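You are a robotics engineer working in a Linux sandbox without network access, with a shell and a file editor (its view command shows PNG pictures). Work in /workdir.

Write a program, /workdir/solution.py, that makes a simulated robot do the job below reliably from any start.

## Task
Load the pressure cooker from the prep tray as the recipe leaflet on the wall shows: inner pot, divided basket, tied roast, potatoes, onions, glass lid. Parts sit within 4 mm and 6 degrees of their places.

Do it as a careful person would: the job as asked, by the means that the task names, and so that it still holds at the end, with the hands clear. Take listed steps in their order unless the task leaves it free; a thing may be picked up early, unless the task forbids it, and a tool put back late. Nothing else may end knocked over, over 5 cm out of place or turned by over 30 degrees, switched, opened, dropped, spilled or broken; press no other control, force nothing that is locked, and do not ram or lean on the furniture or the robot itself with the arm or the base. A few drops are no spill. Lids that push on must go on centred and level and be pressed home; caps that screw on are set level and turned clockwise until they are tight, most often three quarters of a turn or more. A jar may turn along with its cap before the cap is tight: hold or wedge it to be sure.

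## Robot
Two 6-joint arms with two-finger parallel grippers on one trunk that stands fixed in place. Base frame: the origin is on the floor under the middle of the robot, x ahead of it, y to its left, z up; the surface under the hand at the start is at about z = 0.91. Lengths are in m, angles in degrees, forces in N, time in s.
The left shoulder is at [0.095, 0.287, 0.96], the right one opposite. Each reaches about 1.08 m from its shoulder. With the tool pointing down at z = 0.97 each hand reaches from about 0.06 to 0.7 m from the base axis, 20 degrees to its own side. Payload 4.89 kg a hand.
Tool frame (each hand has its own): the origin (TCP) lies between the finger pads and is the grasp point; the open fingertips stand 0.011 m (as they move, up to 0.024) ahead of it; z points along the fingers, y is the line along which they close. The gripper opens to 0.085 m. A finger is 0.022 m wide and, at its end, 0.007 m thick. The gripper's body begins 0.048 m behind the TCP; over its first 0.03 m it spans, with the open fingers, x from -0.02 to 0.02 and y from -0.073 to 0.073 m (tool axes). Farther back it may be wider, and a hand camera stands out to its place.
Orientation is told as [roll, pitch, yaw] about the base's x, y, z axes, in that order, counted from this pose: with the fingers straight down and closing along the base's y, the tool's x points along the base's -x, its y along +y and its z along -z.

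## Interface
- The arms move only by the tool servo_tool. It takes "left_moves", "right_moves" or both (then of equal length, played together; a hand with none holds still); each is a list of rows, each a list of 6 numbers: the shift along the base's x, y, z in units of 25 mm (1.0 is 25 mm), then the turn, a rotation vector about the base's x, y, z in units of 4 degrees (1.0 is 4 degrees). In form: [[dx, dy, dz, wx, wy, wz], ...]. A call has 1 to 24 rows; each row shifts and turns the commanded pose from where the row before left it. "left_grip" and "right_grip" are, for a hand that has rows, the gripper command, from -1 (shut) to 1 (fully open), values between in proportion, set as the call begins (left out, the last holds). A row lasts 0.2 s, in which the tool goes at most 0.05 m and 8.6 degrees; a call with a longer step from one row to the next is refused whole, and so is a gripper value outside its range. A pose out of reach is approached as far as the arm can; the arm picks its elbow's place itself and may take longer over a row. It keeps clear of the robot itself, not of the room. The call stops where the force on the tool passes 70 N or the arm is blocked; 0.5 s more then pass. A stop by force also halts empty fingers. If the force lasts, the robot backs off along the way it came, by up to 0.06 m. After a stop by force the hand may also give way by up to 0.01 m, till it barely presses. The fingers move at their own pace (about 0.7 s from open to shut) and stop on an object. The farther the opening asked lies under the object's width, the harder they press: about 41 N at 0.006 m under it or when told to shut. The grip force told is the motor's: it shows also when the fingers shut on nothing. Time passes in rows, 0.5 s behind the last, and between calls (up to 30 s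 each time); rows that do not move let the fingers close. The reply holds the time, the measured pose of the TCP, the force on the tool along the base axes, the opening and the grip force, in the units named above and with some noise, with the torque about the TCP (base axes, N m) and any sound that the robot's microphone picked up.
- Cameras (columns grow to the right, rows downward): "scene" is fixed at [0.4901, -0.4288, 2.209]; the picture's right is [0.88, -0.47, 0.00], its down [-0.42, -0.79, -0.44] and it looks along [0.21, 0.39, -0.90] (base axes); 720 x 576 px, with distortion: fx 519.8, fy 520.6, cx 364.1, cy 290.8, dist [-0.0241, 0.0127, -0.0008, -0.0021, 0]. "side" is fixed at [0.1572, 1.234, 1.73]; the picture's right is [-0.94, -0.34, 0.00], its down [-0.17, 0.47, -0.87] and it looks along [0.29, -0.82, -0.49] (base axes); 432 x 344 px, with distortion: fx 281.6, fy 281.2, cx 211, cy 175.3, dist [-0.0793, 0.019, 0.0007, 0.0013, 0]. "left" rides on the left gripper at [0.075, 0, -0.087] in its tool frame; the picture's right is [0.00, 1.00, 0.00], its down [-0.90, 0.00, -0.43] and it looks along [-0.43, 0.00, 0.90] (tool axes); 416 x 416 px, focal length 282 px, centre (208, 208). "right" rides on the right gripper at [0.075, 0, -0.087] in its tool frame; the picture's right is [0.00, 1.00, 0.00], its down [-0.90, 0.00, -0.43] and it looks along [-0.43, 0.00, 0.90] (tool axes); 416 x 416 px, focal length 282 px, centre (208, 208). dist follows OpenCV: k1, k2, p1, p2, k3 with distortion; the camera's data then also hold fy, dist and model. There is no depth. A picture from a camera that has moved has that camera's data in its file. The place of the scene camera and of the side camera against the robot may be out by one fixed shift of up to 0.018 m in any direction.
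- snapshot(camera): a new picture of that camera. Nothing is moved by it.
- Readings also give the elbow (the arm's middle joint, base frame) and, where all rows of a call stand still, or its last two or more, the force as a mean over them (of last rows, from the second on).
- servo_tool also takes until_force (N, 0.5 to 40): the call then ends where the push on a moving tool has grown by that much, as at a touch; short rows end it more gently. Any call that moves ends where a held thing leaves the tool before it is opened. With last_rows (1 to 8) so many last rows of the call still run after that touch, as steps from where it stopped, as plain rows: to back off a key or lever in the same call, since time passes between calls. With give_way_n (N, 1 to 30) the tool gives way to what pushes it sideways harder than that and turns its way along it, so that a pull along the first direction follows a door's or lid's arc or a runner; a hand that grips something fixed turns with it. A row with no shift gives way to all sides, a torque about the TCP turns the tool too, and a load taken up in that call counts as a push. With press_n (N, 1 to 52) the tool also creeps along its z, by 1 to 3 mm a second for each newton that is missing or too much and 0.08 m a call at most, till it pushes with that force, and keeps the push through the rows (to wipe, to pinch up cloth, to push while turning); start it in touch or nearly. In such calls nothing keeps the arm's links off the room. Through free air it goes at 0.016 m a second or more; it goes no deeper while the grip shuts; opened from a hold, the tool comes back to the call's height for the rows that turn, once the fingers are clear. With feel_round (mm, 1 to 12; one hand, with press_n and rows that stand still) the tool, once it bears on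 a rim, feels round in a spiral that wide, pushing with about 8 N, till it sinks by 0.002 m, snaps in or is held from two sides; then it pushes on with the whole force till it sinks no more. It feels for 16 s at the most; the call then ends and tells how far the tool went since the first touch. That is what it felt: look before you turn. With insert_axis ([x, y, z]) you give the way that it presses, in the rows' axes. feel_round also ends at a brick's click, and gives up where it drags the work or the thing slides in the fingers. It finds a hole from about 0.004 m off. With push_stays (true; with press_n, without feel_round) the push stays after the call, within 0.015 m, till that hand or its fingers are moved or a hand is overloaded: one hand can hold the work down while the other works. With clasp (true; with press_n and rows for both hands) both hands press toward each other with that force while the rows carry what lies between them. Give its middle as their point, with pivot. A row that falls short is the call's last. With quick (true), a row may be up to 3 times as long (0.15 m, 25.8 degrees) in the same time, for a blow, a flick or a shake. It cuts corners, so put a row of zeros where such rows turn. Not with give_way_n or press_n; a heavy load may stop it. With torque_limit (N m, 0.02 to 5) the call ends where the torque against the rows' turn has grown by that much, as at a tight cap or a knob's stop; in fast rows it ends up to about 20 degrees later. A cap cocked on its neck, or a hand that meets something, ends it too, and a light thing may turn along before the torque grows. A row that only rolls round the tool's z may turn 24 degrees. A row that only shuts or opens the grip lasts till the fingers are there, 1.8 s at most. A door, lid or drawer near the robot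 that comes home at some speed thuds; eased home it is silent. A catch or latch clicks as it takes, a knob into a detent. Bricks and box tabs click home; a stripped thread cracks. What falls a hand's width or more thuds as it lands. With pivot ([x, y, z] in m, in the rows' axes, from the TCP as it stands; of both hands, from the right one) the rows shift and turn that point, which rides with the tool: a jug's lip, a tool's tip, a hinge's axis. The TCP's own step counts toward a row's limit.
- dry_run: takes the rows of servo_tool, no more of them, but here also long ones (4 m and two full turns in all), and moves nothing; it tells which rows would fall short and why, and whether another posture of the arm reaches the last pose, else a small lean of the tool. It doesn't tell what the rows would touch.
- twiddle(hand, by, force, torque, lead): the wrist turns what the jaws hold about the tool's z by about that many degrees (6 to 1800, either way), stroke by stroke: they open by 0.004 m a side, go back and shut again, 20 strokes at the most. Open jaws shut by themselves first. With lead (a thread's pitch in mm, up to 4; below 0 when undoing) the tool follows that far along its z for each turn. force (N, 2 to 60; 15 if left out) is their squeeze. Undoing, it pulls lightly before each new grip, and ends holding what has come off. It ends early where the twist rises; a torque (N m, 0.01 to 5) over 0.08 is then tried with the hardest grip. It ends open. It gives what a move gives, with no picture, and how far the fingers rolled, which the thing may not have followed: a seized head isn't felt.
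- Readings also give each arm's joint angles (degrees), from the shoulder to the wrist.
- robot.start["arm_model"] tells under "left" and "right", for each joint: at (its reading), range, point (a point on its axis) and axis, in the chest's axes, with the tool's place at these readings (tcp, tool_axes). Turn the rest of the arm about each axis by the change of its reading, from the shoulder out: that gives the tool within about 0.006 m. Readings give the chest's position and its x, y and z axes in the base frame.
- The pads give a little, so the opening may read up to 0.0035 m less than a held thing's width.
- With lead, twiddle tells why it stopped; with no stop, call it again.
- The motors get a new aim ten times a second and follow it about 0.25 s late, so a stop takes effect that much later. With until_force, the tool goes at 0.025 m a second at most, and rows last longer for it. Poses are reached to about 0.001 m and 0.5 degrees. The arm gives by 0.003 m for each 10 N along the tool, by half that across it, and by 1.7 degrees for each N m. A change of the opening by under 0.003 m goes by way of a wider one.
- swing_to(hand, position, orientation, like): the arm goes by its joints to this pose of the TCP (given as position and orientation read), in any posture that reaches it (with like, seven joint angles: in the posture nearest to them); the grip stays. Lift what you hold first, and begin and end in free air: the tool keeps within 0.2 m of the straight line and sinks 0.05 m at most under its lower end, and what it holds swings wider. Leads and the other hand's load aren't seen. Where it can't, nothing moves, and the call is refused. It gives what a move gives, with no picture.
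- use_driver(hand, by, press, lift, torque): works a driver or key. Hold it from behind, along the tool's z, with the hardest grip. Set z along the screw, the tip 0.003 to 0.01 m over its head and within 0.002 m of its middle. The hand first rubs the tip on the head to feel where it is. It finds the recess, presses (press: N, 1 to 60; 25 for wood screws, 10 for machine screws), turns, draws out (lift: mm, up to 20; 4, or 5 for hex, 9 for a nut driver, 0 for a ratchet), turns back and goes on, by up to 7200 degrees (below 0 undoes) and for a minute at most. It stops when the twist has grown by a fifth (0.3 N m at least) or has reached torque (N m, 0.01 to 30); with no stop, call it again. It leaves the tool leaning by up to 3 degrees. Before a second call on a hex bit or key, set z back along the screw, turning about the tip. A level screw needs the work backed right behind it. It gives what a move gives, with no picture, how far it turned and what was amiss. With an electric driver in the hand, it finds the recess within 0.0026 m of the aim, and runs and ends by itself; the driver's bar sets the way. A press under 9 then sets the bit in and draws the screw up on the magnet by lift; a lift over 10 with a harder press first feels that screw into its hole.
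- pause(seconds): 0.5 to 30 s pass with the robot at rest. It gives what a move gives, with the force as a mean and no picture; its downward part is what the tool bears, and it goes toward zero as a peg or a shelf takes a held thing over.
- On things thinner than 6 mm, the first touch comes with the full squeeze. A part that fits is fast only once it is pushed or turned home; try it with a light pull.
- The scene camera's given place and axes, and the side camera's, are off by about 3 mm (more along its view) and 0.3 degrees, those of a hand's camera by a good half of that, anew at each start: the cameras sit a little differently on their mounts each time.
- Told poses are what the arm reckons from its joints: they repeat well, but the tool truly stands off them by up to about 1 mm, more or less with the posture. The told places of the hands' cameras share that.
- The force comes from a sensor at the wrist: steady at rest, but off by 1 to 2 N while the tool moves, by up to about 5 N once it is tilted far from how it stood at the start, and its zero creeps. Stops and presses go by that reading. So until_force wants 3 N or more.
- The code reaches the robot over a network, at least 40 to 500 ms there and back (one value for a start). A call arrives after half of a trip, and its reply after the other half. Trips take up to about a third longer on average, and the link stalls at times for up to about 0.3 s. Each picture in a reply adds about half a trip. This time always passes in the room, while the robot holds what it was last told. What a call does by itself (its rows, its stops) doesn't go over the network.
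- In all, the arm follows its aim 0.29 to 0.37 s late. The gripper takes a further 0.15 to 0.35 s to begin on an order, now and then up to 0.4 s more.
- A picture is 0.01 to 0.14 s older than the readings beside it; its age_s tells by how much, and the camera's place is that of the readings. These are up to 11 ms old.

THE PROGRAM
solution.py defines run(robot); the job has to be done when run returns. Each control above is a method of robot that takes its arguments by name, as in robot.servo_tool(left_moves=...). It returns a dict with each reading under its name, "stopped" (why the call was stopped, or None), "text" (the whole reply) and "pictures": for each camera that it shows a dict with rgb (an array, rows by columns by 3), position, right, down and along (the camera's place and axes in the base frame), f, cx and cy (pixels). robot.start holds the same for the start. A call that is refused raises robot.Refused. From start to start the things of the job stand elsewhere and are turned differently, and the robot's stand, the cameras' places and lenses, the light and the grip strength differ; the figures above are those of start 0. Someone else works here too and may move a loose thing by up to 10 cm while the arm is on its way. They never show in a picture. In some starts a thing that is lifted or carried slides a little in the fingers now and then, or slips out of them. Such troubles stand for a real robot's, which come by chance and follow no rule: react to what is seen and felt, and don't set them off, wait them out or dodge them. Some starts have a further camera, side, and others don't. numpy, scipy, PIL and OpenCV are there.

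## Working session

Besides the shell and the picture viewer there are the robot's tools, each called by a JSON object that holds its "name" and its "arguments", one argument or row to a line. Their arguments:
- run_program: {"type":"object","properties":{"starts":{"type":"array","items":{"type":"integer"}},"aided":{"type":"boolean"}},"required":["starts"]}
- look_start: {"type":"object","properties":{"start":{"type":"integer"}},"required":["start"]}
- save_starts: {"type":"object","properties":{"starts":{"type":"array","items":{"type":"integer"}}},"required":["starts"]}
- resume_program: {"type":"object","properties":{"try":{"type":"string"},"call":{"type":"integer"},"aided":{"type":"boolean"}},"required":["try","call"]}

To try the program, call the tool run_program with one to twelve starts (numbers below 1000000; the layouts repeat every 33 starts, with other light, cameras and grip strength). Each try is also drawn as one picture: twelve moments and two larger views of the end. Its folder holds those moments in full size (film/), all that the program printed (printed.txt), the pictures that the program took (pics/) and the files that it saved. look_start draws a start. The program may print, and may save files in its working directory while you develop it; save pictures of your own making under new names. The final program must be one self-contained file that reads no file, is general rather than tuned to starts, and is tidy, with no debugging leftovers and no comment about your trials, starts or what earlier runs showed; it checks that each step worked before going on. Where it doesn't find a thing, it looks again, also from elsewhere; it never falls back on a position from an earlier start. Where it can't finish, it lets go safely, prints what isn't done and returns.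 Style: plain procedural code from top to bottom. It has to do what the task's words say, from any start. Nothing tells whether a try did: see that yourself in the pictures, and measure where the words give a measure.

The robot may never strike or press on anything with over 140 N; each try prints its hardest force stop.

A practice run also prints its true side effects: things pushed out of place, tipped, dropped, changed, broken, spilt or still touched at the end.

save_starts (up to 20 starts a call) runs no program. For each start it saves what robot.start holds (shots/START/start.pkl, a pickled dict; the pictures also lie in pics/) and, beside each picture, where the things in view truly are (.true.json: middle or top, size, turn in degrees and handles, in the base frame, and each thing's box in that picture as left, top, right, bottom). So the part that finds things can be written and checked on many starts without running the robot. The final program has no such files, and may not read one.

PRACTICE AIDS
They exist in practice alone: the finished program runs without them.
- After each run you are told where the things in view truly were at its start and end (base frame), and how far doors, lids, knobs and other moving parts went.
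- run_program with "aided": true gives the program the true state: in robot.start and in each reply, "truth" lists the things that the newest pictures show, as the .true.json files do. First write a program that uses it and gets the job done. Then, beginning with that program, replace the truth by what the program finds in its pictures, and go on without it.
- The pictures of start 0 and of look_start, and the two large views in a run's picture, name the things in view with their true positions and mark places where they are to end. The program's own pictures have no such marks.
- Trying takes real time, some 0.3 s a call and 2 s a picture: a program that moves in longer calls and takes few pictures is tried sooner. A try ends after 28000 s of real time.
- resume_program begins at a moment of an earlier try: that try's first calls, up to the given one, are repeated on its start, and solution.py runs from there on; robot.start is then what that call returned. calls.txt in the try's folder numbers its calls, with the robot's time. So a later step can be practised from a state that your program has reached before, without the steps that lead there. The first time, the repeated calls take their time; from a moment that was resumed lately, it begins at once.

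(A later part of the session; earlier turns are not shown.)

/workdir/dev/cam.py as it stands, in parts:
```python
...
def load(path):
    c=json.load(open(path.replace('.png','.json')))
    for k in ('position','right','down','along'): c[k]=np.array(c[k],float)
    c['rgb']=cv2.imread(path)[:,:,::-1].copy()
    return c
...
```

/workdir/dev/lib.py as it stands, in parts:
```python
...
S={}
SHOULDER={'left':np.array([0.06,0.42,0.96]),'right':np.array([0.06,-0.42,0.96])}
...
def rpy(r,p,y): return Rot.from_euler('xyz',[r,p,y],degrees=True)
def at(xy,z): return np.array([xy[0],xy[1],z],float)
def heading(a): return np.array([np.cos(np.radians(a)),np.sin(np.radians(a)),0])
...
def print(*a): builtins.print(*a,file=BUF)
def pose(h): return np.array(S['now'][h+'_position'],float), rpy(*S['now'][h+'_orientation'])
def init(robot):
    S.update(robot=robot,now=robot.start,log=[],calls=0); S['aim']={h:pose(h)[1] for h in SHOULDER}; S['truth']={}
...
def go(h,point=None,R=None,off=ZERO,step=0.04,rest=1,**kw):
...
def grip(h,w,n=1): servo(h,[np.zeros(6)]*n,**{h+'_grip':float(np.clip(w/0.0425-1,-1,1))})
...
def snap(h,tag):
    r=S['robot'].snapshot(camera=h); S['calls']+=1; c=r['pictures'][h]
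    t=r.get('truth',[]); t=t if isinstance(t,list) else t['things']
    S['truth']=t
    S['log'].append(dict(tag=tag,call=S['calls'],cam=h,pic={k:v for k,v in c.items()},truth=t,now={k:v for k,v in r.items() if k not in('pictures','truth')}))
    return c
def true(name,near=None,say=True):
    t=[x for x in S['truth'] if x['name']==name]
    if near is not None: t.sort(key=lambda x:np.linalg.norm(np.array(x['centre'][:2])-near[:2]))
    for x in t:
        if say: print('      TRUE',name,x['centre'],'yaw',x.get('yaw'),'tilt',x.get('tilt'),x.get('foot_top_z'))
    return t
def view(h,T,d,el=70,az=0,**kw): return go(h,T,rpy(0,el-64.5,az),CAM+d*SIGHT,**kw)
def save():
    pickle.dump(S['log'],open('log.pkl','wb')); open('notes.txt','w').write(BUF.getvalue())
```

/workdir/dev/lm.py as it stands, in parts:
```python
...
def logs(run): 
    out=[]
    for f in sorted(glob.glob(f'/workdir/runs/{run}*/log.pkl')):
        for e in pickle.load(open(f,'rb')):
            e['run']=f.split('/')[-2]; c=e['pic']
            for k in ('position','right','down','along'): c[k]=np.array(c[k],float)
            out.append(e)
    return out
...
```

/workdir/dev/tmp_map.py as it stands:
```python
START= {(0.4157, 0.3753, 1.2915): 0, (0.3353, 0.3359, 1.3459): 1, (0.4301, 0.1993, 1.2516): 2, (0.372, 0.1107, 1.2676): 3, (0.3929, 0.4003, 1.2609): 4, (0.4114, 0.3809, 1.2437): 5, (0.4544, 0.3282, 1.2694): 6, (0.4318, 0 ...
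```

```bash
cd /workdir; cat dev/cam.py dev/meas.py dev/clear.py; python3 - <<'E'
import sys; sys.path.insert(0,'dev')
from lm import *
E=logs('011_start4')
print([(e['call'],e['tag']) for e in E])
import json
for t in E[2]['truth']+E[3]['truth']: print(json.dumps(t)[:400])
print({k:v for k,v in E[2]['pic'].items() if k!='rgb'})
E
python3 dev/lm.py 011_start4 1 3 survey panel
```

```text
import numpy as np, cv2, json
def load(path):
    c=json.load(open(path.replace('.png','.json')))
    for k in ('position','right','down','along'): c[k]=np.array(c[k],float)
    c['rgb']=cv2.imread(path)[:,:,::-1].copy()
    return c
def K(c): return np.array([[c['f'],0,c['cx']],[0,c.get('fy',c['f']),c['cy']],[0,0,1.]])
def Rm(c): return np.array([c['right'],c['down'],c['along']])
def proj(c,P):
    P=np.asarray(P,float); q=(P-c['position'])@Rm(c).T
    x=q[...,0]/q[...,2]; y=q[...,1]/q[...,2]
    if 'dist' in c:
        k1,k2,p1,p2,k3=c['dist']; r2=x*x+y*y; g=1+k1*r2+k2*r2*r2+k3*r2**3
        x,y=x*g+2*p1*x*y+p2*(r2+2*x*x), y*g+p1*(r2+2*y*y)+2*p2*x*y
    return np.stack([c['f']*x+c['cx'],c.get('fy',c['f'])*y+c['cy']],-1)
def ray(c,uv):
    uv=np.array(uv,float).reshape(-1,1,2)
    n=cv2.undistortPoints(uv,K(c),np.array(c.get('dist',[0]*5),float)).reshape(-1,2)
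    d=np.c_[n,np.ones(len(n))]@Rm(c)
    return d/np.linalg.norm(d,axis=1,keepdims=True)
def onz(c,uv,z):
    d=ray(c,uv); return c['position']+d*((z-c['position'][2])/d[:,2])[:,None]
def tri(obs):
    A=np.zeros((3,3));b=np.zeros(3)
    for c,uv in obs:
        d=ray(c,uv)[0]; M=np.eye(3)-np.outer(d,d); A+=M; b+=M@c['position']
    return np.linalg.solve(A,b)
import sys,glob; sys.path.insert(0,'dev')
from cam import *
from scipy.optimize import least_squares
np.set_printoptions(precision=4,suppress=True)
L=lambda n,r='006':load(glob.glob(f'runs/{r}_*/pics/{n:03d}_*.png')[0])
def circ(c,r,z,n=180):
    a=np.linspace(0,2*np.pi,n,endpoint=False); return np.c_[c[0]+r*np.cos(a),c[1]+r*np.sin(a),np.full(n,z)]
def fitc(obs,x0,sign=0,it=(6,3,2)):
    x=np.array(x0,float)
    for w in it:
        data=[]
        for c in obs:
            g=cv2.GaussianBlur(np.sqrt(c['rgb'].astype(np.float32)),(0,0),0.7)
            P=circ(x,x[2],x[3]); uv=proj(c,P); t=np.roll(uv,-1,0)-np.roll(uv,1,0); n=np.c_[t[:,1],-t[:,0]]; n/=np.linalg.norm(n,axis=1)[:,None]
            n*=np.sign(np.sum(n*(proj(c,circ(x,x[2]*1.01,x[3]))-uv)))
            s=np.arange(-w,w+.01,.25); Q=(uv[:,None]+n[:,None]*s[:,None]).astype(np.float32)
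            pr=cv2.remap(g,Q[...,0],Q[...,1],cv2.INTER_CUBIC); d=np.gradient(pr,axis=1)
            d=np.linalg.norm(d,axis=2) if sign==0 else sign*d.sum(2)
            k=d.argmax(1); ok=(uv>5).all(1)&(uv<410).all(1)&(k>0)&(k<len(s)-1)
            data.append((c,ok,uv+n*s[k][:,None],n))
        f=lambda x:np.concatenate([((proj(c,circ(x,x[2],x[3]))-q)*n).sum(1)[ok] for c,ok,q,n in data])
        r=least_squares(f,x,loss='cauchy',f_scale=0.4,x_scale=0.001); x=r.x
    return x,np.median(abs(r.fun))
if __name__=='__main__':
    print('cooker inner',fitc([L(37),L(40),L(42),L(28,'004')],[0.715,0.31,0.119,1.152],1))
    print('cooker outer',fitc([L(40),L(28,'004')],[0.715,0.31,0.155,1.135],1))
    print('plate',fitc([L(37),L(40),L(28,'004')],[0.715,0.31,0.088,0.99],-1))
    print('pot outer',fitc([L(46),L(49),L(51),L(35,'004')],[0.426,0.654,0.121,1.074]))
    print('pot inner',fitc([L(49),L(51),L(35,'004')],[0.426,0.654,0.108,1.07],1))
    print('basket outer',fitc([L(3),L(6),L(22,'004')],[0.394,0.347,0.098,0.977]))
    print('basket floor',fitc([L(3),L(6),L(22,'004')],[0.394,0.347,0.094,0.918],-1))
    print('lid',fitc([L(54),L(56),L(32,'004')],[0.704,0.606,0.122,0.917]))
    f=lambda u,v:((u%915+.5)/2.2-.5,(v%915+.5)/2.2-.5)
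    def B(P):
        a=np.radians(7); d=P-[0.394,0.347,0.914]; return np.array([d[0]*np.cos(a)+d[1]*np.sin(a),-d[0]*np.sin(a)+d[1]*np.cos(a),d[2]])
    print('grip far top centre',B(tri([(L(3),f(455,805)),(L(6),f(1371,571)),(L(8),f(457,1531))])))
    print('grip far low inner',B(tri([(L(3),f(455,755)),(L(6),f(1371,525)),(L(8),f(457,1463))])))
    print('guide1 tops',B(tri([(L(3),f(353,662)),(L(6),f(1256,455)),(L(8),f(329,1320))])),B(tri([(L(3),f(378,662)),(L(6),f(1281,455)),(L(8),f(359,1318))])))
    print('guide2 tops',B(tri([(L(3),f(532,660)),(L(6),f(1465,455)),(L(8),f(551,1319))])),B(tri([(L(3),f(557,660)),(L(6),f(1492,455)),(L(8),f(581,1319))])))
    print('div corner',tri([(L(23),f(202,501)),(L(28),f(456,1077)),(L(26),f(1105,339))]),tri([(L(23),f(706,499)),(L(28),f(453,1634)),(L(26),f(1553,607))]))
    c=L(23)
    for n,uv in dict(tabtl=(390,575),tabtr=(518,575),tabbl=(395,491),tabbr=(512,491),bl=(252,398),bl2=(238,412),clip=(320,424),br=(660,398),br2=(674,410)).items():
        d=ray(c,f(*uv))[0]; print(n,c['position']+d*(0.162-c['position'][1])/d[1]-[0.404,0.161,0.914])
import numpy as np
from scipy.spatial.transform import Rotation as Rot
rpy=lambda r,p,y:Rot.from_euler('xyz',[r,p,y],degrees=True)
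def box(x,y,z,s=0.004):
    g=[np.linspace(a,b,max(2,int(abs(b-a)/s)+1)) for a,b in (x,y,z)]
    P=np.stack(np.meshgrid(*g,indexing='ij'),-1); m=np.ones(P.shape[:3],bool); m[1:-1,1:-1,1:-1]=0
    return P[m]
def link(a,b,hx,r):
    out=[]
    for t in np.linspace(0,1,12):
        c=np.array(a)*(1-t)+np.array(b)*t
        for x in (-hx,0,hx):
            for q in np.arange(0,6.28,0.785): out.append([x,c[0]+r*np.cos(q),c[1]+r*np.sin(q)])
    return np.array(out)
def tip(w): return 0.024-0.0572*(1-np.cos(np.arcsin((w/2-0.005)/0.0572)))
def gripper(w):
    a=w/2; t=-tip(w)
    F=np.vstack([box((-.011,.011),(a,a+.007),(t,t+.038)),box((-.011,.011),(a,a+.0135),(t+.007,t+.04)),
       link((a+.008,t+.047),(a+.025,t+.051),0.014,0.006),link((a+.025,t+.051),(0.057+0.24*a,0.0615+0.55*a),0.007,0.006),link((a+.0075,t+.047),(0.0127,0.08),0.0185,0.005),link((0.057+0.24*a,0.0615+0.55*a),(0.03,0.085),0.009,0.006)])
    th=np.arange(0,6.28,0.2); base=np.vstack([np.c_[0.0375*np.cos(th),0.0375*np.sin(th),np.full(len(th),z)] for z in (0.1,0.115,0.13,0.15,0.17)])
    cam=rpy(0,-25.5,0).apply(box((-.0125,.0125),(-.0175,.0175),(-.0125,.0125),0.008))+[-0.081,0,0.098]
    return np.vstack([F,F*[1,-1,1],box((-.015,.015),(-.03,.03),(.048,.1),0.01),base,cam,box((.028,.055),(-.018,.018),(.082,.12),0.008)])
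def dbox(P,c,h):
    d=np.abs(P-c)-h; return np.linalg.norm(np.maximum(d,0),axis=-1)+np.minimum(d.max(-1),0)
def scene(P,others=(),roast=True,div=True):
    A=np.abs(P); A[...,2]=P[...,2]; r=np.hypot(P[...,0],P[...,1]); Q=np.stack([r,P[...,2]],-1)
    D={'wall':dbox(Q,np.array([0.096,1.0]),np.array([0.002,0.069])),'pot':dbox(Q,np.array([0.138,1.0]),np.array([0.03,0.161])),
       'grip':dbox(A,np.array([0.0905,0,1.09]),np.array([0.004,0.019,0.04])),'guide':dbox(A,np.array([0.085,0.035,1.0]),np.array([0.007,0.007,0.063]))}
    if div: D.update(plate=dbox(A,np.array([0,0.035,1.0]),np.array([0.0845,0.0015,0.07])),tab=dbox(A,np.array([0,0.035,1.082]),np.array([0.02,0.004,0.014])))
    if roast: D['roast']=dbox(P,np.array([0,0,1.042]),np.array([0.0495,0.0115,0.01]))-0.018
    for i,o in enumerate(others): D['veg%d'%i]=np.linalg.norm(P-o,axis=-1)-0.023
    return {k:v.min() for k,v in D.items()}
if __name__=='__main__':
    G=np.vstack([gripper(0.045),gripper(0.052)])
    for name,others in (('first',[]),('second',[np.array([-0.026,0.063,1.036])])):
        res=[]
        for yaw in range(20,161,10):
            for pit in (-12,-8,-4,0,4):
                for roll in (-20,-10,-5,0,5,10):
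                    R=rpy(roll,pit,yaw); W=R.apply(G+[0,0,0.016])+[0.026,0.063,1.036]
                    best=None
                    for h in np.arange(0.06,-0.001,-0.003):
                        d=scene(W+[0,0,h],others)
                        if min(d.values())<0.002: break
                        best=h
                    if best is not None: res.append((round(best,3),yaw,pit,roll,min(d,key=d.get)))
        res.sort(); print(name,res[:22])
[(2, 'survey'), (4, 'survey'), (7, 'survey'), (9, 'survey'), (11, 'survey'), (13, 'panel'), (16, 'cooker'), (18, 'pot'), (20, 'pot pre'), (23, 'pot shut'), (25, 'pot held'), (28, 'pot held'), (30, 'pot over'), (38, 'pot placed'), (45, 'pot placed'), (52, 'pot placed'), (54, 'basket'), (56, 'basket pre'), (59, 'basket shut'), (61, 'basket held'), (64, 'basket held'), (66, 'basket over'), (70, 'basket in'), (76, 'basket placed'), (80, 'divider'), (82, 'divider pre'), (85, 'divider shut'), (88, 'divider held'), (91, 'divider over'), (99, 'divider placed'), (103, 'divider'), (105, 'divider pre'), (108, 'divider shut'), (111, 'divider held'), (114, 'divider over'), (122, 'divider placed'), (126, 'roast'), (128, 'roast pre'), (131, 'roast shut'), (134, 'roast held'), (137, 'roast over'), (140, 'roast low'), (142, 'roast in'), (149, 'roast placed'), (153, 'veg'), (155, 'veg pre'), (158, 'veg shut'), (160, 'veg held'), (163, 'veg over'), (166, 'veg in'), (172, 'veg placed'), (177, 'veg'), (179, 'veg pre'), (182, 'veg shut'), (184, 'veg held'), (187, 'veg over'), (190, 'veg in'), (196, 'veg placed'), (200, 'veg'), (202, 'veg pre'), (205, 'veg shut'), (207, 'veg held'), (210, 'veg over'), (213, 'veg in'), (219, 'veg placed'), (224, 'veg'), (226, 'veg pre'), (229, 'veg shut'), (231, 'veg held'), (234, 'veg over'), (237, 'veg in'), (243,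 'veg placed'), (247, 'lid'), (249, 'lid pre'), (252, 'lid shut'), (254, 'lid held'), (256, 'lid held'), (258, 'lid over'), (260, 'lid in'), (264, 'lid placed')]
{"name": "inner pot", "centre": [0.48, 0.715, 0.992], "size": [0.242, 0.242, 0.165], "yaw": -82.0, "tilt": 0, "foot_top_z": [0.91, 1.075]}
{"name": "roasting basket", "centre": [0.465, 0.345, 0.979], "size": [0.196, 0.196, 0.13], "yaw": -90.0, "tilt": 0, "foot_top_z": [0.914, 1.044]}
{"name": "basket divider", "centre": [0.465, 0.205, 0.955], "size": [0.008, 0.169, 0.082], "yaw": -90.0, "tilt": 0, "foot_top_z": [0.914, 0.996]}
{"name": "basket divider", "centre": [0.465, 0.16, 0.955], "size": [0.008, 0.169, 0.082], "yaw": -90.0, "tilt": 0, "foot_top_z": [0.914, 0.996]}
{"name": "tied roast", "centre": [0.465, 0.087, 0.942], "size": [0.135, 0.059, 0.056], "yaw": 2.0, "tilt": 0, "foot_top_z": [0.914, 0.97]}
{"name": "red potato", "centre": [0.42, 0.003, 0.935], "size": [0.046, 0.046, 0.042], "yaw": -90.0, "tilt": 0, "foot_top_z": [0.914, 0.956]}
{"name": "white onion", "centre": [0.51, 0.003, 0.936], "size": [0.046, 0.046, 0.045], "yaw": -90.0, "tilt": 0, "foot_top_z": [0.914, 0.959]}
{"name": "red potato", "centre": [0.34, -0.099, 0.932], "size": [0.046, 0.046, 0.042], "yaw": 15.0, "tilt": 10, "foot_top_z": [0.907, 0.958]}
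{"name": "white onion", "centre": [0.478, -0.177, 0.932], "size": [0.046, 0.046, 0.045], "yaw": -68.0, "tilt": 0, "foot_top_z": [0.91, 0.955]}
{"name": "glass lid", "centre": [0.755, 0.656, 0.935], "size": [0.244, 0.244, 0.049], "yaw": -90.0, "tilt": 0, "foot_top_z": [0.91, 0.959], "handles": [[0.755, 0.656, 0.954]]}
{"name": "inner pot", "centre": [0.48, 0.715, 0.992], "size": [0.242, 0.242, 0.165], "yaw": -82.0, "tilt": 0, "foot_top_z": [0.91, 1.075]}
{"name": "roasting basket", "centre": [0.465, 0.345, 0.979], "size": [0.196, 0.196, 0.13], "yaw": -90.0, "tilt": 0, "foot_top_z": [0.914, 1.044]}
{"name": "basket divider", "centre": [0.465, 0.205, 0.955], "size": [0.008, 0.169, 0.082], "yaw": -90.0, "tilt": 0, "foot_top_z": [0.914, 0.996]}
{"name": "basket divider", "centre": [0.465, 0.16, 0.955], "size": [0.008, 0.169, 0.082], "yaw": -90.0, "tilt": 0, "foot_top_z": [0.914, 0.996]}
{"name": "tied roast", "centre": [0.465, 0.087, 0.942], "size": [0.135, 0.059, 0.056], "yaw": 2.0, "tilt": 0, "foot_top_z": [0.914, 0.97]}
{"name": "red potato", "centre": [0.42, 0.003, 0.935], "size": [0.046, 0.046, 0.042], "yaw": -90.0, "tilt": 0, "foot_top_z": [0.914, 0.956]}
{"name": "white onion", "centre": [0.51, 0.003, 0.936], "size": [0.046, 0.046, 0.045], "yaw": -90.0, "tilt": 0, "foot_top_z": [0.914, 0.959]}
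{"name": "red potato", "centre": [0.34, -0.099, 0.932], "size": [0.046, 0.046, 0.042], "yaw": 15.0, "tilt": 10, "foot_top_z": [0.907, 0.958]}
{"name": "white onion", "centre": [0.478, -0.177, 0.932], "size": [0.046, 0.046, 0.045], "yaw": -68.0, "tilt": 0, "foot_top_z": [0.91, 0.955]}
{"name": "glass lid", "centre": [0.755, 0.656, 0.935], "size": [0.244, 0.244, 0.049], "yaw": -90.0, "tilt": 0, "foot_top_z": [0.91, 0.959], "handles": [[0.755, 0.656, 0.954]]}
{"name": "minus key", "centre": [0.61, 0.409, 1.068], "handles": [[0.608, 0.409, 1.068]], "moves": "slides", "axis": [1.0, -0.04, 0.0], "now": -0.0, "shut_open": [0.0, 0.002]}
{"name": "plus key", "centre": [0.607, 0.321, 1.068], "handles": [[0.605, 0.321, 1.068]], "moves": "slides", "axis": [1.0, -0.04, 0.0], "now": -0.0, "shut_open": [0.0, 0.002]}
{"name": "rice key", "centre": [0.61, 0.401, 1.022], "handles": [[0.608, 0.401, 1.022]], "moves": "slides", "axis": [1.0, -0.04, 0.0], "now": -0.0, "shut_open": [0.0, 0.002]}
{"name": "meat key", "centre": [0.608, 0.365, 1.022], "handles": [[0.606, 0.365, 1.022]], "moves": "slides", "axis": [1.0, -0.04, 0.0], "now": -0.0, "shut_open": [0.0, 0.002]}
{"name": "steam key", "centre": [0.607, 0.329, 1.022], "handles": [[0.605, 0.329, 1.022]], "moves": "slides", "axis": [1.0, -0.04, 0.0], "now": -0.0, "shut_open": [0.0, 0.002]}
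{"name": "sear key", "centre": [0.61, 0.401, 0.993], "handles": [[0.608, 0.401, 0.993]], "moves": "slides", "axis": [1.0, -0.04, 0.0], "now": -0.0, "shut_open": [0.0, 0.002]}
{'position': array([0.3538, 0.7195, 1.488 ]), 'right': array([-4.e-04,  1.e+00,  4.e-04]), 'down': array([9.023e-01, 1.000e-04, 4.309e-01]), 'along': array([ 4.309e-01,  5.000e-04, -9.023e-01]), 'f': 282.4, 'cx': 208.0, 'cy': 208.0, 'age_s': 0.051}
```

View /workdir/view/a.png

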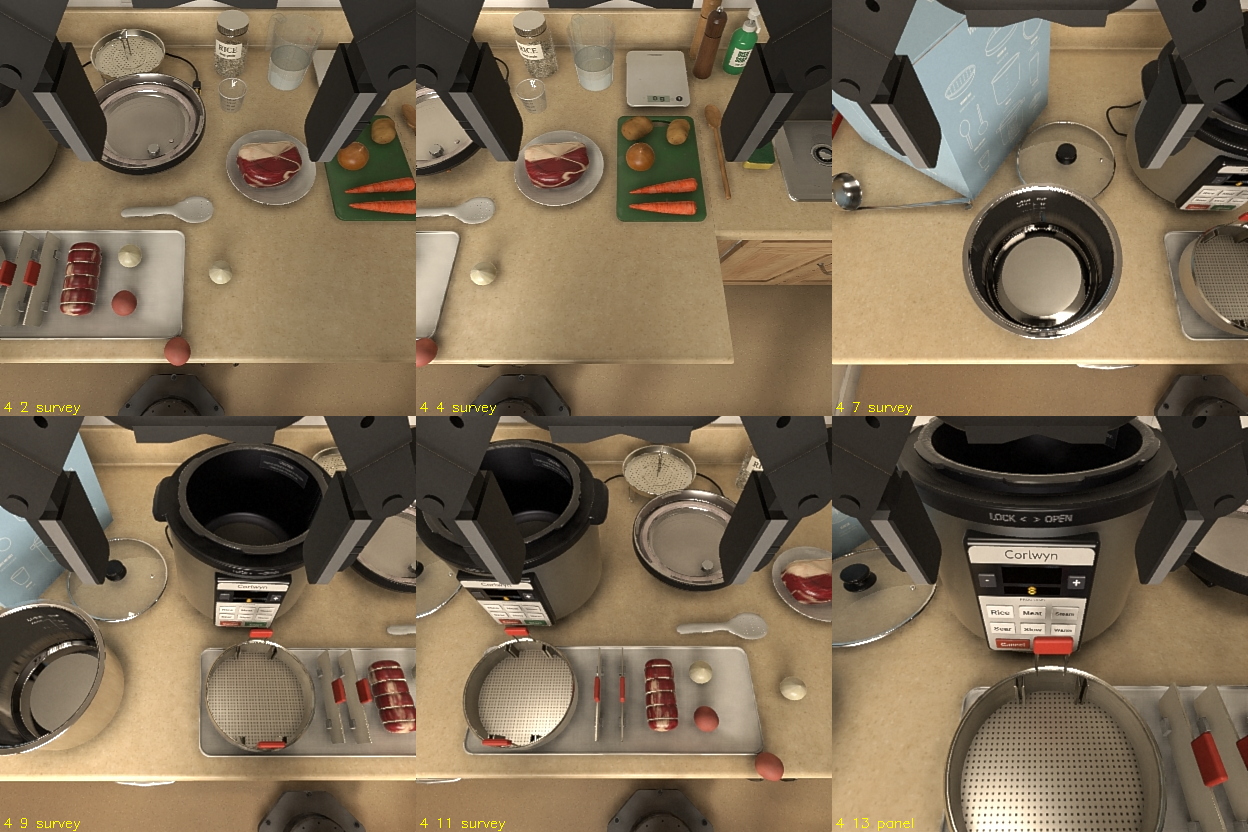

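```bash
cd /workdir; ls runs/011_start8; tail -n 12 runs/011_start8/printed.txt | cut -c1-300; cat > dev/e3.py <<'E'
L='left'
def G(w): return float(np.clip(w/0.0425-1,-1,1))
def tr(name,r=None):
    t=(r or S['now'])['truth']; t=t if isinstance(t,list) else t['things']
    return [x for x in t if x['name']==name][0]
def look(tag):
    snap(L,tag); t=true('inner pot',say=False)[0]; p,R=pose(L); r=S['now']
    print(tag,'pot',t['centre'],'tilt',t['tilt'],'off',np.round(R.inv().apply(np.array(t['centre'])-p),4),'w',r['left_gripper_width'],r['left_grip_force'],'F',r['left_force'],'T',r['left_torque'],'o',r['left_orientation'])
    return t
def run(robot):
    init(robot)
    try:
        t=tr('inner pot')
        go(L,at(np.array(t['centre'])+[-0.12,0,0],1.25),rpy(0,0,90),left_grip=G(0.04))
        for th,D in ((10,0.06),(6,0.06),(12,0.052),(14,0.045),(3,0.05),(8,0.068),(17,0.039)):
            print('---',th,D)
            R=rpy(-th,0,90); a=max(0.002,D*np.sin(np.radians(th))-0.0057)
            T=at(t['centre'],1.075-D)+[-0.110,0,0]-R.apply([0,a,-0.024])
            go(L,T+R.apply([0,0,0.08]),R); go(L,T,until_force=8,step=0.005); grip(L,0,2); look('shut')
            go(L,pose(L)[0]+[0,0,0.03],step=0.01); look('held'); robot.pause(seconds=3); u=look('held')
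            go(L,pose(L)[0]+[0,0.0,0.02],step=0.02);go(L,pose(L)[0]+[0,0.0,-0.02],step=0.02); u=look('held')
            go(L,T+[0,0,0.001],step=0.005); grip(L,0.04,2); t=look('put'); go(L,T+R.apply([0,0,0.08]))
    except Exception as e:
        import traceback; print(traceback.format_exc()); builtins.print(repr(e))
    finally: save()
E
cat dev/lib.py dev/e3.py > solution.py
```

```text
calls.txt
film
film.png
log.pkl
notes.txt
pics
printed.txt
solution.py
RuntimeError('lost')
```

{"name": "run_program", "arguments": {
  "starts": [8],
  "aided": true
}}

```text
start 8: the program ran to its end; ended at 154 s after 106 calls; force stops 0; side effects: none; picture: runs/012_start8/film.png
truly, at the start (base frame, m): inner pot middle [0.528, 0.451, 0.992], turned -83.0 degrees; roasting basket middle [0.508, 0.097, 0.979], turned -90.0 degrees; basket divider middle [0.509, -0.043, 0.955], turned -90.0 degrees; basket divider middle [0.509, -0.088, 0.955], turned -90.0 degrees; tied roast middle [0.509, -0.161, 0.942], turned 2.0 degrees; red potato middle [0.465, -0.246, 0.935], turned -90.0 degrees; white onion middle [0.555, -0.245, 0.936], turned -90.0 degrees; red potato middle [0.472, -0.45, 0.931], turned -170.0 degrees; white onion middle [0.585, -0.46, 0.932], turned -1.0 degrees; glass lid middle [0.804, 0.406, 0.935], turned -90.0 degrees; plus key middle [0.657, 0.072, 1.068], slid to -0.0 (shut 0.0, open 0.002); minus key middle [0.66, 0.159, 1.068], slid to -0.0 (shut 0.0, open 0.002); meat key middle [0.658, 0.116, 1.022], slid to -0.0 (shut 0.0, open 0.002); steam key middle [0.657, 0.08, 1.022], slid to -0.0 (shut 0.0, open 0.002); rice key middle [0.66, 0.151, 1.022], slid to -0.0 (shut 0.0, open 0.002); slow key middle [0.658, 0.116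, 0.993], slid to -0.0 (shut 0.0, open 0.002)
truly, at the end (base frame, m): inner pot middle [0.55, 0.549, 0.992], turned -81.0 degrees; roasting basket middle [0.508, 0.097, 0.979], turned -90.0 degrees; basket divider middle [0.509, -0.043, 0.955], turned -90.0 degrees; basket divider middle [0.509, -0.088, 0.955], turned -90.0 degrees; tied roast middle [0.509, -0.161, 0.942], turned 2.0 degrees; red potato middle [0.465, -0.246, 0.935], turned -90.0 degrees; white onion middle [0.555, -0.245, 0.936], turned -90.0 degrees; red potato middle [0.472, -0.45, 0.931], turned -170.0 degrees; white onion middle [0.585, -0.46, 0.932], turned -1.0 degrees; glass lid middle [0.804, 0.406, 0.935], turned -90.0 degrees; prep tray middle [0.509, -0.073, 0.921], turned -90.0 degrees
truly, parts that move: plus key slides from 0 (shut) to 2 (open) mm: -0 at the start, -0 to -0 on the way, -0 at the end; minus key slides from 0 (shut) to 2 (open) mm: -0 at the start, -0 to -0 on the way, -0 at the end; meat key slides from 0 (shut) to 2 (open) mm: -0 at the start, -0 to -0 on the way, -0 at the end; steam key slides from 0 (shut) to 2 (open) mm: -0 at the start, -0 to -0 on the way, -0 at the end; rice key slides from 0 (shut) to 2 (open) mm: -0 at the start, -0 to -0 on the way, -0 at the end; slow key slides from 0 (shut) to 2 (open) mm: -0 at the start, -0 to -0 on the way, -0 at the end; sear key slides from 0 (shut) to 2 (open) mm: -0 at the start, -0 to -0 on the way, -0 at the end; top drawer unit drawer slides from 0 (shut) to 475 (open) mm: 0 at the start, 0 to 0 on the way, 0 at the end
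```

```bash
cd /workdir; cat runs/012_start8/notes.txt | cut -c1-260
```

```text
--- 10 0.06
shut pot [0.527, 0.456, 0.993] tilt 0 off [ 0.0042 -0.0991 -0.0638] w 0.0097 21.0 F [1.6, 1.1, 1.6] T [-0.06, 0.49, 0.04] o [-9.2, 0.0, 90.1]
held pot [0.528, 0.455, 1.025] tilt 1 off [ 0.0037 -0.0991 -0.0641] w 0.0097 20.7 F [1.1, -0.2, -8.0] T [0.0, 0.93, 0.0] o [-10.5, -0.1, 89.9]
held pot [0.528, 0.455, 1.025] tilt 1 off [ 0.0037 -0.0991 -0.0641] w 0.0097 20.7 F [1.1, -0.2, -8.0] T [0.0, 0.93, 0.0] o [-10.5, -0.1, 89.9]
held pot [0.527, 0.455, 1.023] tilt 0 off [ 0.004  -0.0991 -0.0643] w 0.0097 20.0 F [0.3, -0.6, -7.1] T [0.07, 0.9, 0.04] o [-9.6, 0.0, 90.0]
put pot [0.528, 0.455, 0.992] tilt 0 off [ 0.0034 -0.0988 -0.0682] w 0.0406 0.0 F [-0.2, 0.2, 0.8] T [-0.02, 0.01, 0.0] o [-10.3, 0.1, 90.1]
--- 6 0.06
shut pot [0.526, 0.455, 0.992] tilt 0 off [-0.     -0.1031 -0.0593] w 0.0101 20.4 F [1.4, -0.3, 1.4] T [-0.03, 0.07, -0.09] o [-5.9, 0.1, 89.9]
held pot [0.522, 0.455, 1.015] tilt 4 off [-0.0004 -0.0998 -0.0653] w 0.0097 20.1 F [0.3, 0.1, -7.7] T [0.02, 0.86, -0.02] o [-5.7, 0.1, 90.0]
held pot [0.522, 0.455, 1.016] tilt 3 off [-0.0004 -0.0999 -0.0643] w 0.0097 20.1 F [0.3, 0.1, -7.7] T [0.02, 0.86, -0.02] o [-5.7, 0.1, 90.0]
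held pot [0.525, 0.455, 0.995] tilt 2 off [-0.0007 -0.1002 -0.0857] w 0.0133 22.2 F [-1.6, 0.4, 0.7] T [-0.01, -0.11, 0.02] o [-6.0, 0.0, 90.1]
put pot [0.529, 0.455, 0.992] tilt 0 off [-0.0011 -0.1031 -0.0677] w 0.0398 0.1 F [-0.1, -0.8, 0.3] T [0.13, 0.0, 0.0] o [-6.3, -0.4, 90.2]
--- 12 0.052
shut pot [0.527, 0.455, 0.993] tilt 0 off [ 0.0003 -0.0962 -0.0739] w 0.0101 21.1 F [-0.6, -0.1, 0.7] T [0.07, 0.6, 0.04] o [-10.8, 0.1, 89.8]
held pot [0.529, 0.455, 1.026] tilt 2 off [-0.0002 -0.0961 -0.0745] w 0.0101 22.0 F [0.9, -0.5, -7.6] T [0.07, 0.97, -0.01] o [-12.8, 0.0, 90.1]
held pot [0.529, 0.456, 1.026] tilt 2 off [ 0.0008 -0.0961 -0.0745] w 0.0101 22.0 F [0.9, -0.5, -7.6] T [0.07, 0.97, -0.01] o [-12.8, 0.0, 90.1]
held pot [0.528, 0.454, 1.024] tilt 1 off [-0.0006 -0.0964 -0.0747] w 0.0101 21.1 F [0.4, -0.6, -7.3] T [0.1, 0.94, 0.01] o [-11.7, -0.3, 89.7]
put pot [0.529, 0.456, 0.992] tilt 0 off [-0.0001 -0.095  -0.0788] w 0.041 0.0 F [0.8, 0.1, 0.5] T [0.0, 0.15, -0.01] o [-12.2, 0.1, 90.2]
--- 14 0.045
shut pot [0.554, 0.549, 0.992] tilt 0 off [ 0.0932 -0.1163 -0.093 ] w 0.0 15.2 F [0.3, -0.8, 0.7] T [0.13, 0.08, 0.03] o [-14.1, 0.2, 89.9]
held pot [0.554, 0.549, 0.992] tilt 0 off [ 0.0935 -0.1092 -0.1229] w 0.0 15.6 F [0.6, -0.5, 0.2] T [0.09, 0.11, -0.02] o [-14.2, 0.2, 89.9]
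held pot [0.554, 0.549, 0.992] tilt 0 off [ 0.0935 -0.1092 -0.1229] w 0.0 15.6 F [0.6, -0.5, 0.2] T [0.09, 0.11, -0.02] o [-14.2, 0.2, 89.9]
held pot [0.554, 0.549, 0.992] tilt 0 off [ 0.0926 -0.1095 -0.1218] w 0.0 15.7 F [0.3, -0.3, 1.1] T [0.06, 0.11, 0.01] o [-13.8, -0.1, 89.9]
put pot [0.554, 0.549, 0.992] tilt 0 off [ 0.0921 -0.1173 -0.0949] w 0.0402 0.0 F [-0.1, -0.6, -0.1] T [0.09, -0.01, 0.02] o [-14.1, 0.2, 90.4]
--- 3 0.05
shut pot [0.554, 0.549, 0.992] tilt 0 off [-0.0015 -0.1067 -0.062 ] w 0.0113 19.5 F [2.3, 0.7, 0.4] T [-0.02, 0.16, 0.1] o [-2.8, -0.1, 90.3]
held pot [0.542, 0.548, 1.005] tilt 9 off [-0.0011 -0.0946 -0.077 ] w 0.0101 21.3 F [0.2, -0.1, -6.2] T [0.01, 0.61, -0.01] o [-2.4, -0.1, 89.7]
held pot [0.543, 0.548, 1.005] tilt 9 off [-0.0011 -0.0956 -0.0771] w 0.0101 21.3 F [0.2, -0.1, -6.2] T [0.01, 0.61, -0.01] o [-2.4, -0.1, 89.7]
held pot [0.543, 0.548, 1.007] tilt 8 off [-0.0009 -0.0948 -0.0774] w 0.0101 22.1 F [0.5, -0.2, -6.7] T [0.05, 0.84, -0.01] o [-3.2, 0.1, 89.6]
put pot [0.552, 0.548, 0.992] tilt 0 off [-0.0012 -0.1005 -0.0714] w 0.0406 0.0 F [0.2, -0.4, -0.2] T [0.07, 0.04, 0.01] o [-6.0, -0.1, 90.2]
--- 8 0.068
shut pot [0.548, 0.548, 0.992] tilt 0 off [ 0.0003 -0.1014 -0.0531] w 0.0101 20.4 F [-2.4, -0.4, 1.2] T [0.02, 0.17, 0.05] o [-7.7, 0.4, 89.9]
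held pot [0.548, 0.548, 1.022] tilt 1 off [ 0.0002 -0.1015 -0.0523] w 0.0101 20.5 F [0.7, 0.2, -7.1] T [0.01, 0.92, 0.01] o [-7.6, -0.2, 90.0]
held pot [0.548, 0.548, 1.023] tilt 0 off [ 0.0002 -0.1016 -0.0513] w 0.0101 20.5 F [0.7, 0.2, -7.1] T [0.01, 0.92, 0.01] o [-7.6, -0.2, 90.0]
held pot [0.548, 0.549, 1.023] tilt 1 off [ 0.0004 -0.1012 -0.0528] w 0.0101 20.7 F [0.9, -0.4, -7.2] T [0.07, 0.99, 0.0] o [-8.3, -0.1, 90.3]
put pot [0.551, 0.548, 0.992] tilt 0 off [ 0.0002 -0.1016 -0.0542] w 0.0402 0.1 F [0.3, 0.2, 0.5] T [-0.02, 0.07, 0.01] o [-7.6, -0.1, 89.8]
--- 17 0.039
shut pot [0.549, 0.548, 0.993] tilt 0 off [ 0.0004 -0.0871 -0.0948] w 0.0121 21.8 F [1.2, 0.3, 1.1] T [-0.06, 0.63, -0.02] o [-15.9, 0.1, 89.9]
held pot [0.549, 0.549, 1.021] tilt 0 off [ 0.0004 -0.0832 -0.0992] w 0.0133 22.6 F [0.2, -0.4, -7.9] T [0.03, 0.87, -0.03] o [-17.7, -0.1, 90.2]
held pot [0.548, 0.549, 1.021] tilt 1 off [ 0.0004 -0.0822 -0.0989] w 0.0133 22.6 F [0.2, -0.4, -7.9] T [0.03, 0.87, -0.03] o [-17.7, -0.1, 90.2]
held pot [0.546, 0.549, 1.017] tilt 2 off [ 0.0007 -0.081  -0.1013] w 0.0137 22.9 F [0.6, -0.3, -6.4] T [0.04, 0.96, 0.0] o [-17.0, -0.1, 90.2]
put pot [0.55, 0.549, 0.992] tilt 0 off [ 0.0005 -0.0842 -0.099 ] w 0.0402 0.2 F [-0.4, -1.2, 0.4] T [0.18, -0.01, 0.05] o [-17.0, -0.3, 90.1]
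```

```bash
cd /workdir; cat dev/tmp_map.py | cut -c1-200; python3 - <<'E'
import pickle,json,glob
for s in range(33):
    f=glob.glob(f'shots/{s}/pics/*scene*.true.json') or glob.glob(f'shots/{s}/**/*scene*.true.json',recursive=True)
    t=json.load(open(f[0])); t=t if isinstance(t,list) else t['things']
    g=lambda n:[x['centre'][:2] for x in t if x['name']==n]
    print(s,g('glass lid'),g('inner pot'),g('roasting basket'),end=' | ' if s%2==0 else '\n')
E
cat > dev/e4.py <<'E'
L='left'
def G(w): return float(np.clip(w/0.0425-1,-1,1))
def tr(name,r=None):
    t=(r or S['now'])['truth']; t=t if isinstance(t,list) else t['things']
    return [x for x in t if x['name']==name][0]
def look(tag):
    snap(L,tag); t=true('inner pot',say=False)[0]; p,R=pose(L); r=S['now']
    print(tag,'pot',np.round((np.array(t['centre'])-S['c'])*1000),'tilt',t['tilt'],'p',np.round((p-S['c'])*1000,1),'w',r['left_gripper_width'],r['left_grip_force'],'F',r['left_force'],'T',r['left_torque'][1],'o',r['left_orientation'],[l for l in r['text'].split('\n') if 'hud' in l or 'ound:' in l])
    return t
def rise(h,z,**kw):
    p=pose(h)[0]
    if p[2]<z: return go(h,at(p,z),**kw)
def run(robot):
    init(robot); n=START[tuple(robot.start['left_position'])]; var={8:0,3:1,24:0,21:1,0:2,13:2}[n]
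    try:
        p=at(tr('inner pot')['centre'],1.075); S['c']=c=at(np.array(tr('glass lid')['centre'])+[0.011,-0.296,0],1.152)
        go('right',[0.3,-0.62,1.3]); rise(L,1.3)
        view(L,c,0.28); snap(L,'cooker'); S['c']=c=at(true('pressure cooker')[0]['centre'],1.152)
        view(L,p,0.30,el=80); snap(L,'pot'); p=at(true('inner pot')[0]['centre'],1.075)
        th,D=11.5,0.051; a=0.005
        for k in range(3):
            for az in (0,-30,-60):
                R=rpy(-th,0,90+az); T=at(p,1.075-D)-0.110*heading(az)-R.apply([0,a,-0.024]); q,Q=pose(L)
                A=T+R.apply([0,0,0.08])
                rows=[np.r_[(A-q)/0.025,(R*Q.inv()).as_rotvec(degrees=True)/4].tolist(),np.r_[(T-A)/0.025,0,0,0].tolist(),[0,0,(1.32-T[2])/0.025,0,0,0]]
                d=robot.dry_run(left_moves=rows); print('DRY',az,np.linalg.norm((T+R.apply([0,0,0.242])-SHOULDER[L])[:2]),{k:v for k,v in d.items() if k in('stopped','text')})
                if 'short' not in d['text']: break
            go(L,A,R,left_grip=G(0.04)); snap(L,'pot pre'); q=at(true('inner pot')[0]['centre'],1.075)
            if np.linalg.norm(q-p)<0.003: break
            p=q; print('MOVED')
        go(L,T,until_force=8,step=0.005); grip(L,0,2); look('pot shut')
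        go(L,pose(L)[0]+[0,0,0.04],step=0.01); look('pot held'); rise(L,1.31,step=0.025); p=pose(L)[0]
        R=rpy(-th,0,90); go(L,[min(p[0],c[0]-0.113),c[1],1.31],R,step=0.025)
        t=look('pot held'); p,Q=pose(L); off=Q.inv().apply(np.array(t['centre'])-p)
        go(L,at(c,1.152+0.012+0.083),off=off,step=0.02); look('pot over')
        go(L,at(c,1.15),off=off,step=0.006); go(L,at(c,1.07),off=off,step=0.003,until_force=5); look('pot in')
        go(L,pose(L)[0]+[0,0,0.002])
        if var==0:
            for w in np.arange(0.0135,0.041,0.0035): grip(L,w,1); look('open')
        if var==1: grip(L,0.04,2); look('open')
        if var==2:
            for k in range(8):
                go(L,pose(L)[0]+[-0.0005,0,0],left_grip=G(0.0135+0.0035*k)); look('open')
            grip(L,0.045,2); look('open')
        R=rpy(0,0,90)
        def shift(e):
            t=look('before'); T=at(t['centre'],1.178)+[-0.1145,0,0]
            go(L,T+[0,0,0.01],R,left_grip=G(0.03)); go(L,T,step=0.005); grip(L,0,1); look(' grip')
            go(L,pose(L)[0]+[0,0,0.003],rest=0); look(' up'); go(L,pose(L)[0]+[e[0],e[1]*1.5,0],step=0.002); look(' moved'); go(L,pose(L)[0]+[0,0,-0.003]); look(' down'); grip(L,0.03,1); print('   asked',np.round(e[:2]*1000)); return look('after')
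        go(L,pose(L)[0]+[0,0,0.03]); t=look('placed')
        t=shift(c-t['centre']); t=shift(c+[-0.004,0.002,0]-t['centre']); t=shift(c-t['centre']); t=shift(c+[0.004,-0.002,0]-t['centre']); t=shift(c-t['centre'])
    except Exception as e:
        import traceback; print(traceback.format_exc()); builtins.print(repr(e))
    finally: save()
E
cat dev/lib.py dev/tmp_map.py dev/e4.py > solution.py
```

```text
START= {(0.4157, 0.3753, 1.2915): 0, (0.3353, 0.3359, 1.3459): 1, (0.4301, 0.1993, 1.2516): 2, (0.372, 0.1107, 1.2676): 3, (0.3929, 0.4003, 1.2609): 4, (0.4114, 0.3809, 1.2437): 5, (0.4544, 0.3282, 1.
0 [[0.704, 0.606]] [[0.426, 0.654]] [[0.394, 0.347]] | 1 [[0.705, 0.656]] [[0.428, 0.713]] [[0.416, 0.45]]
2 [[0.754, 0.456]] [[0.48, 0.515]] [[0.413, 0.142]] | 3 [[0.754, 0.356]] [[0.48, 0.415]] [[0.418, 0.085]]
4 [[0.755, 0.656]] [[0.48, 0.715]] [[0.465, 0.345]] | 5 [[0.755, 0.656]] [[0.48, 0.715]] [[0.465, 0.345]]
6 [[0.854, 0.606]] [[0.589, 0.668]] [[0.554, 0.394]] | 7 [[0.754, 0.456]] [[0.478, 0.498]] [[0.464, 0.214]]
8 [[0.804, 0.406]] [[0.528, 0.451]] [[0.508, 0.097]] | 9 [[0.755, 0.756]] [[0.48, 0.815]] [[0.412, 0.493]]
10 [[0.704, 0.556]] [[0.436, 0.61]] [[0.379, 0.36]] | 11 [[0.704, 0.706]] [[0.403, 0.846]] [[0.371, 0.457]]
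12 [[0.805, 0.706]] [[0.525, 0.743]] [[0.472, 0.423]] | 13 [[0.755, 0.706]] [[0.48, 0.745]] [[0.475, 0.469]]
14 [[0.804, 0.406]] [[0.53, 0.465]] [[0.499, 0.156]] | 15 [[0.755, 0.706]] [[0.477, 0.756]] [[0.465, 0.395]]
16 [[0.754, 0.356]] [[0.477, 0.413]] [[0.45, 0.143]] | 17 [[0.755, 0.656]] [[0.482, 0.698]] [[0.422, 0.423]]
18 [[0.805, 0.506]] [[0.53, 0.565]] [[0.487, 0.212]] | 19 [[0.755, 0.606]] [[0.488, 0.668]] [[0.447, 0.365]]
20 [[0.754, 0.456]] [[0.48, 0.515]] [[0.457, 0.167]] | 21 [[0.804, 0.406]] [[0.53, 0.465]] [[0.482, 0.218]]
22 [[0.755, 0.656]] [[0.48, 0.715]] [[0.425, 0.442]] | 23 [[0.854, 0.656]] [[0.559, 0.71]] [[0.557, 0.366]]
24 [[0.754, 0.356]] [[0.428, 0.459]] [[0.46, 0.143]] | 25 [[0.804, 0.406]] [[0.529, 0.461]] [[0.485, 0.177]]
26 [[0.755, 0.656]] [[0.443, 0.693]] [[0.453, 0.351]] | 27 [[0.755, 0.756]] [[0.48, 0.815]] [[0.465, 0.445]]
28 [[0.704, 0.706]] [[0.429, 0.746]] [[0.409, 0.41]] | 29 [[0.704, 0.656]] [[0.43, 0.715]] [[0.397, 0.354]]
30 [[0.855, 0.556]] [[0.547, 0.637]] [[0.552, 0.254]] | 31 [[0.755, 0.606]] [[0.48, 0.665]] [[0.459, 0.357]]
32 [[0.705, 0.656]] [[0.43, 0.695]] [[0.412, 0.44]] | 
```

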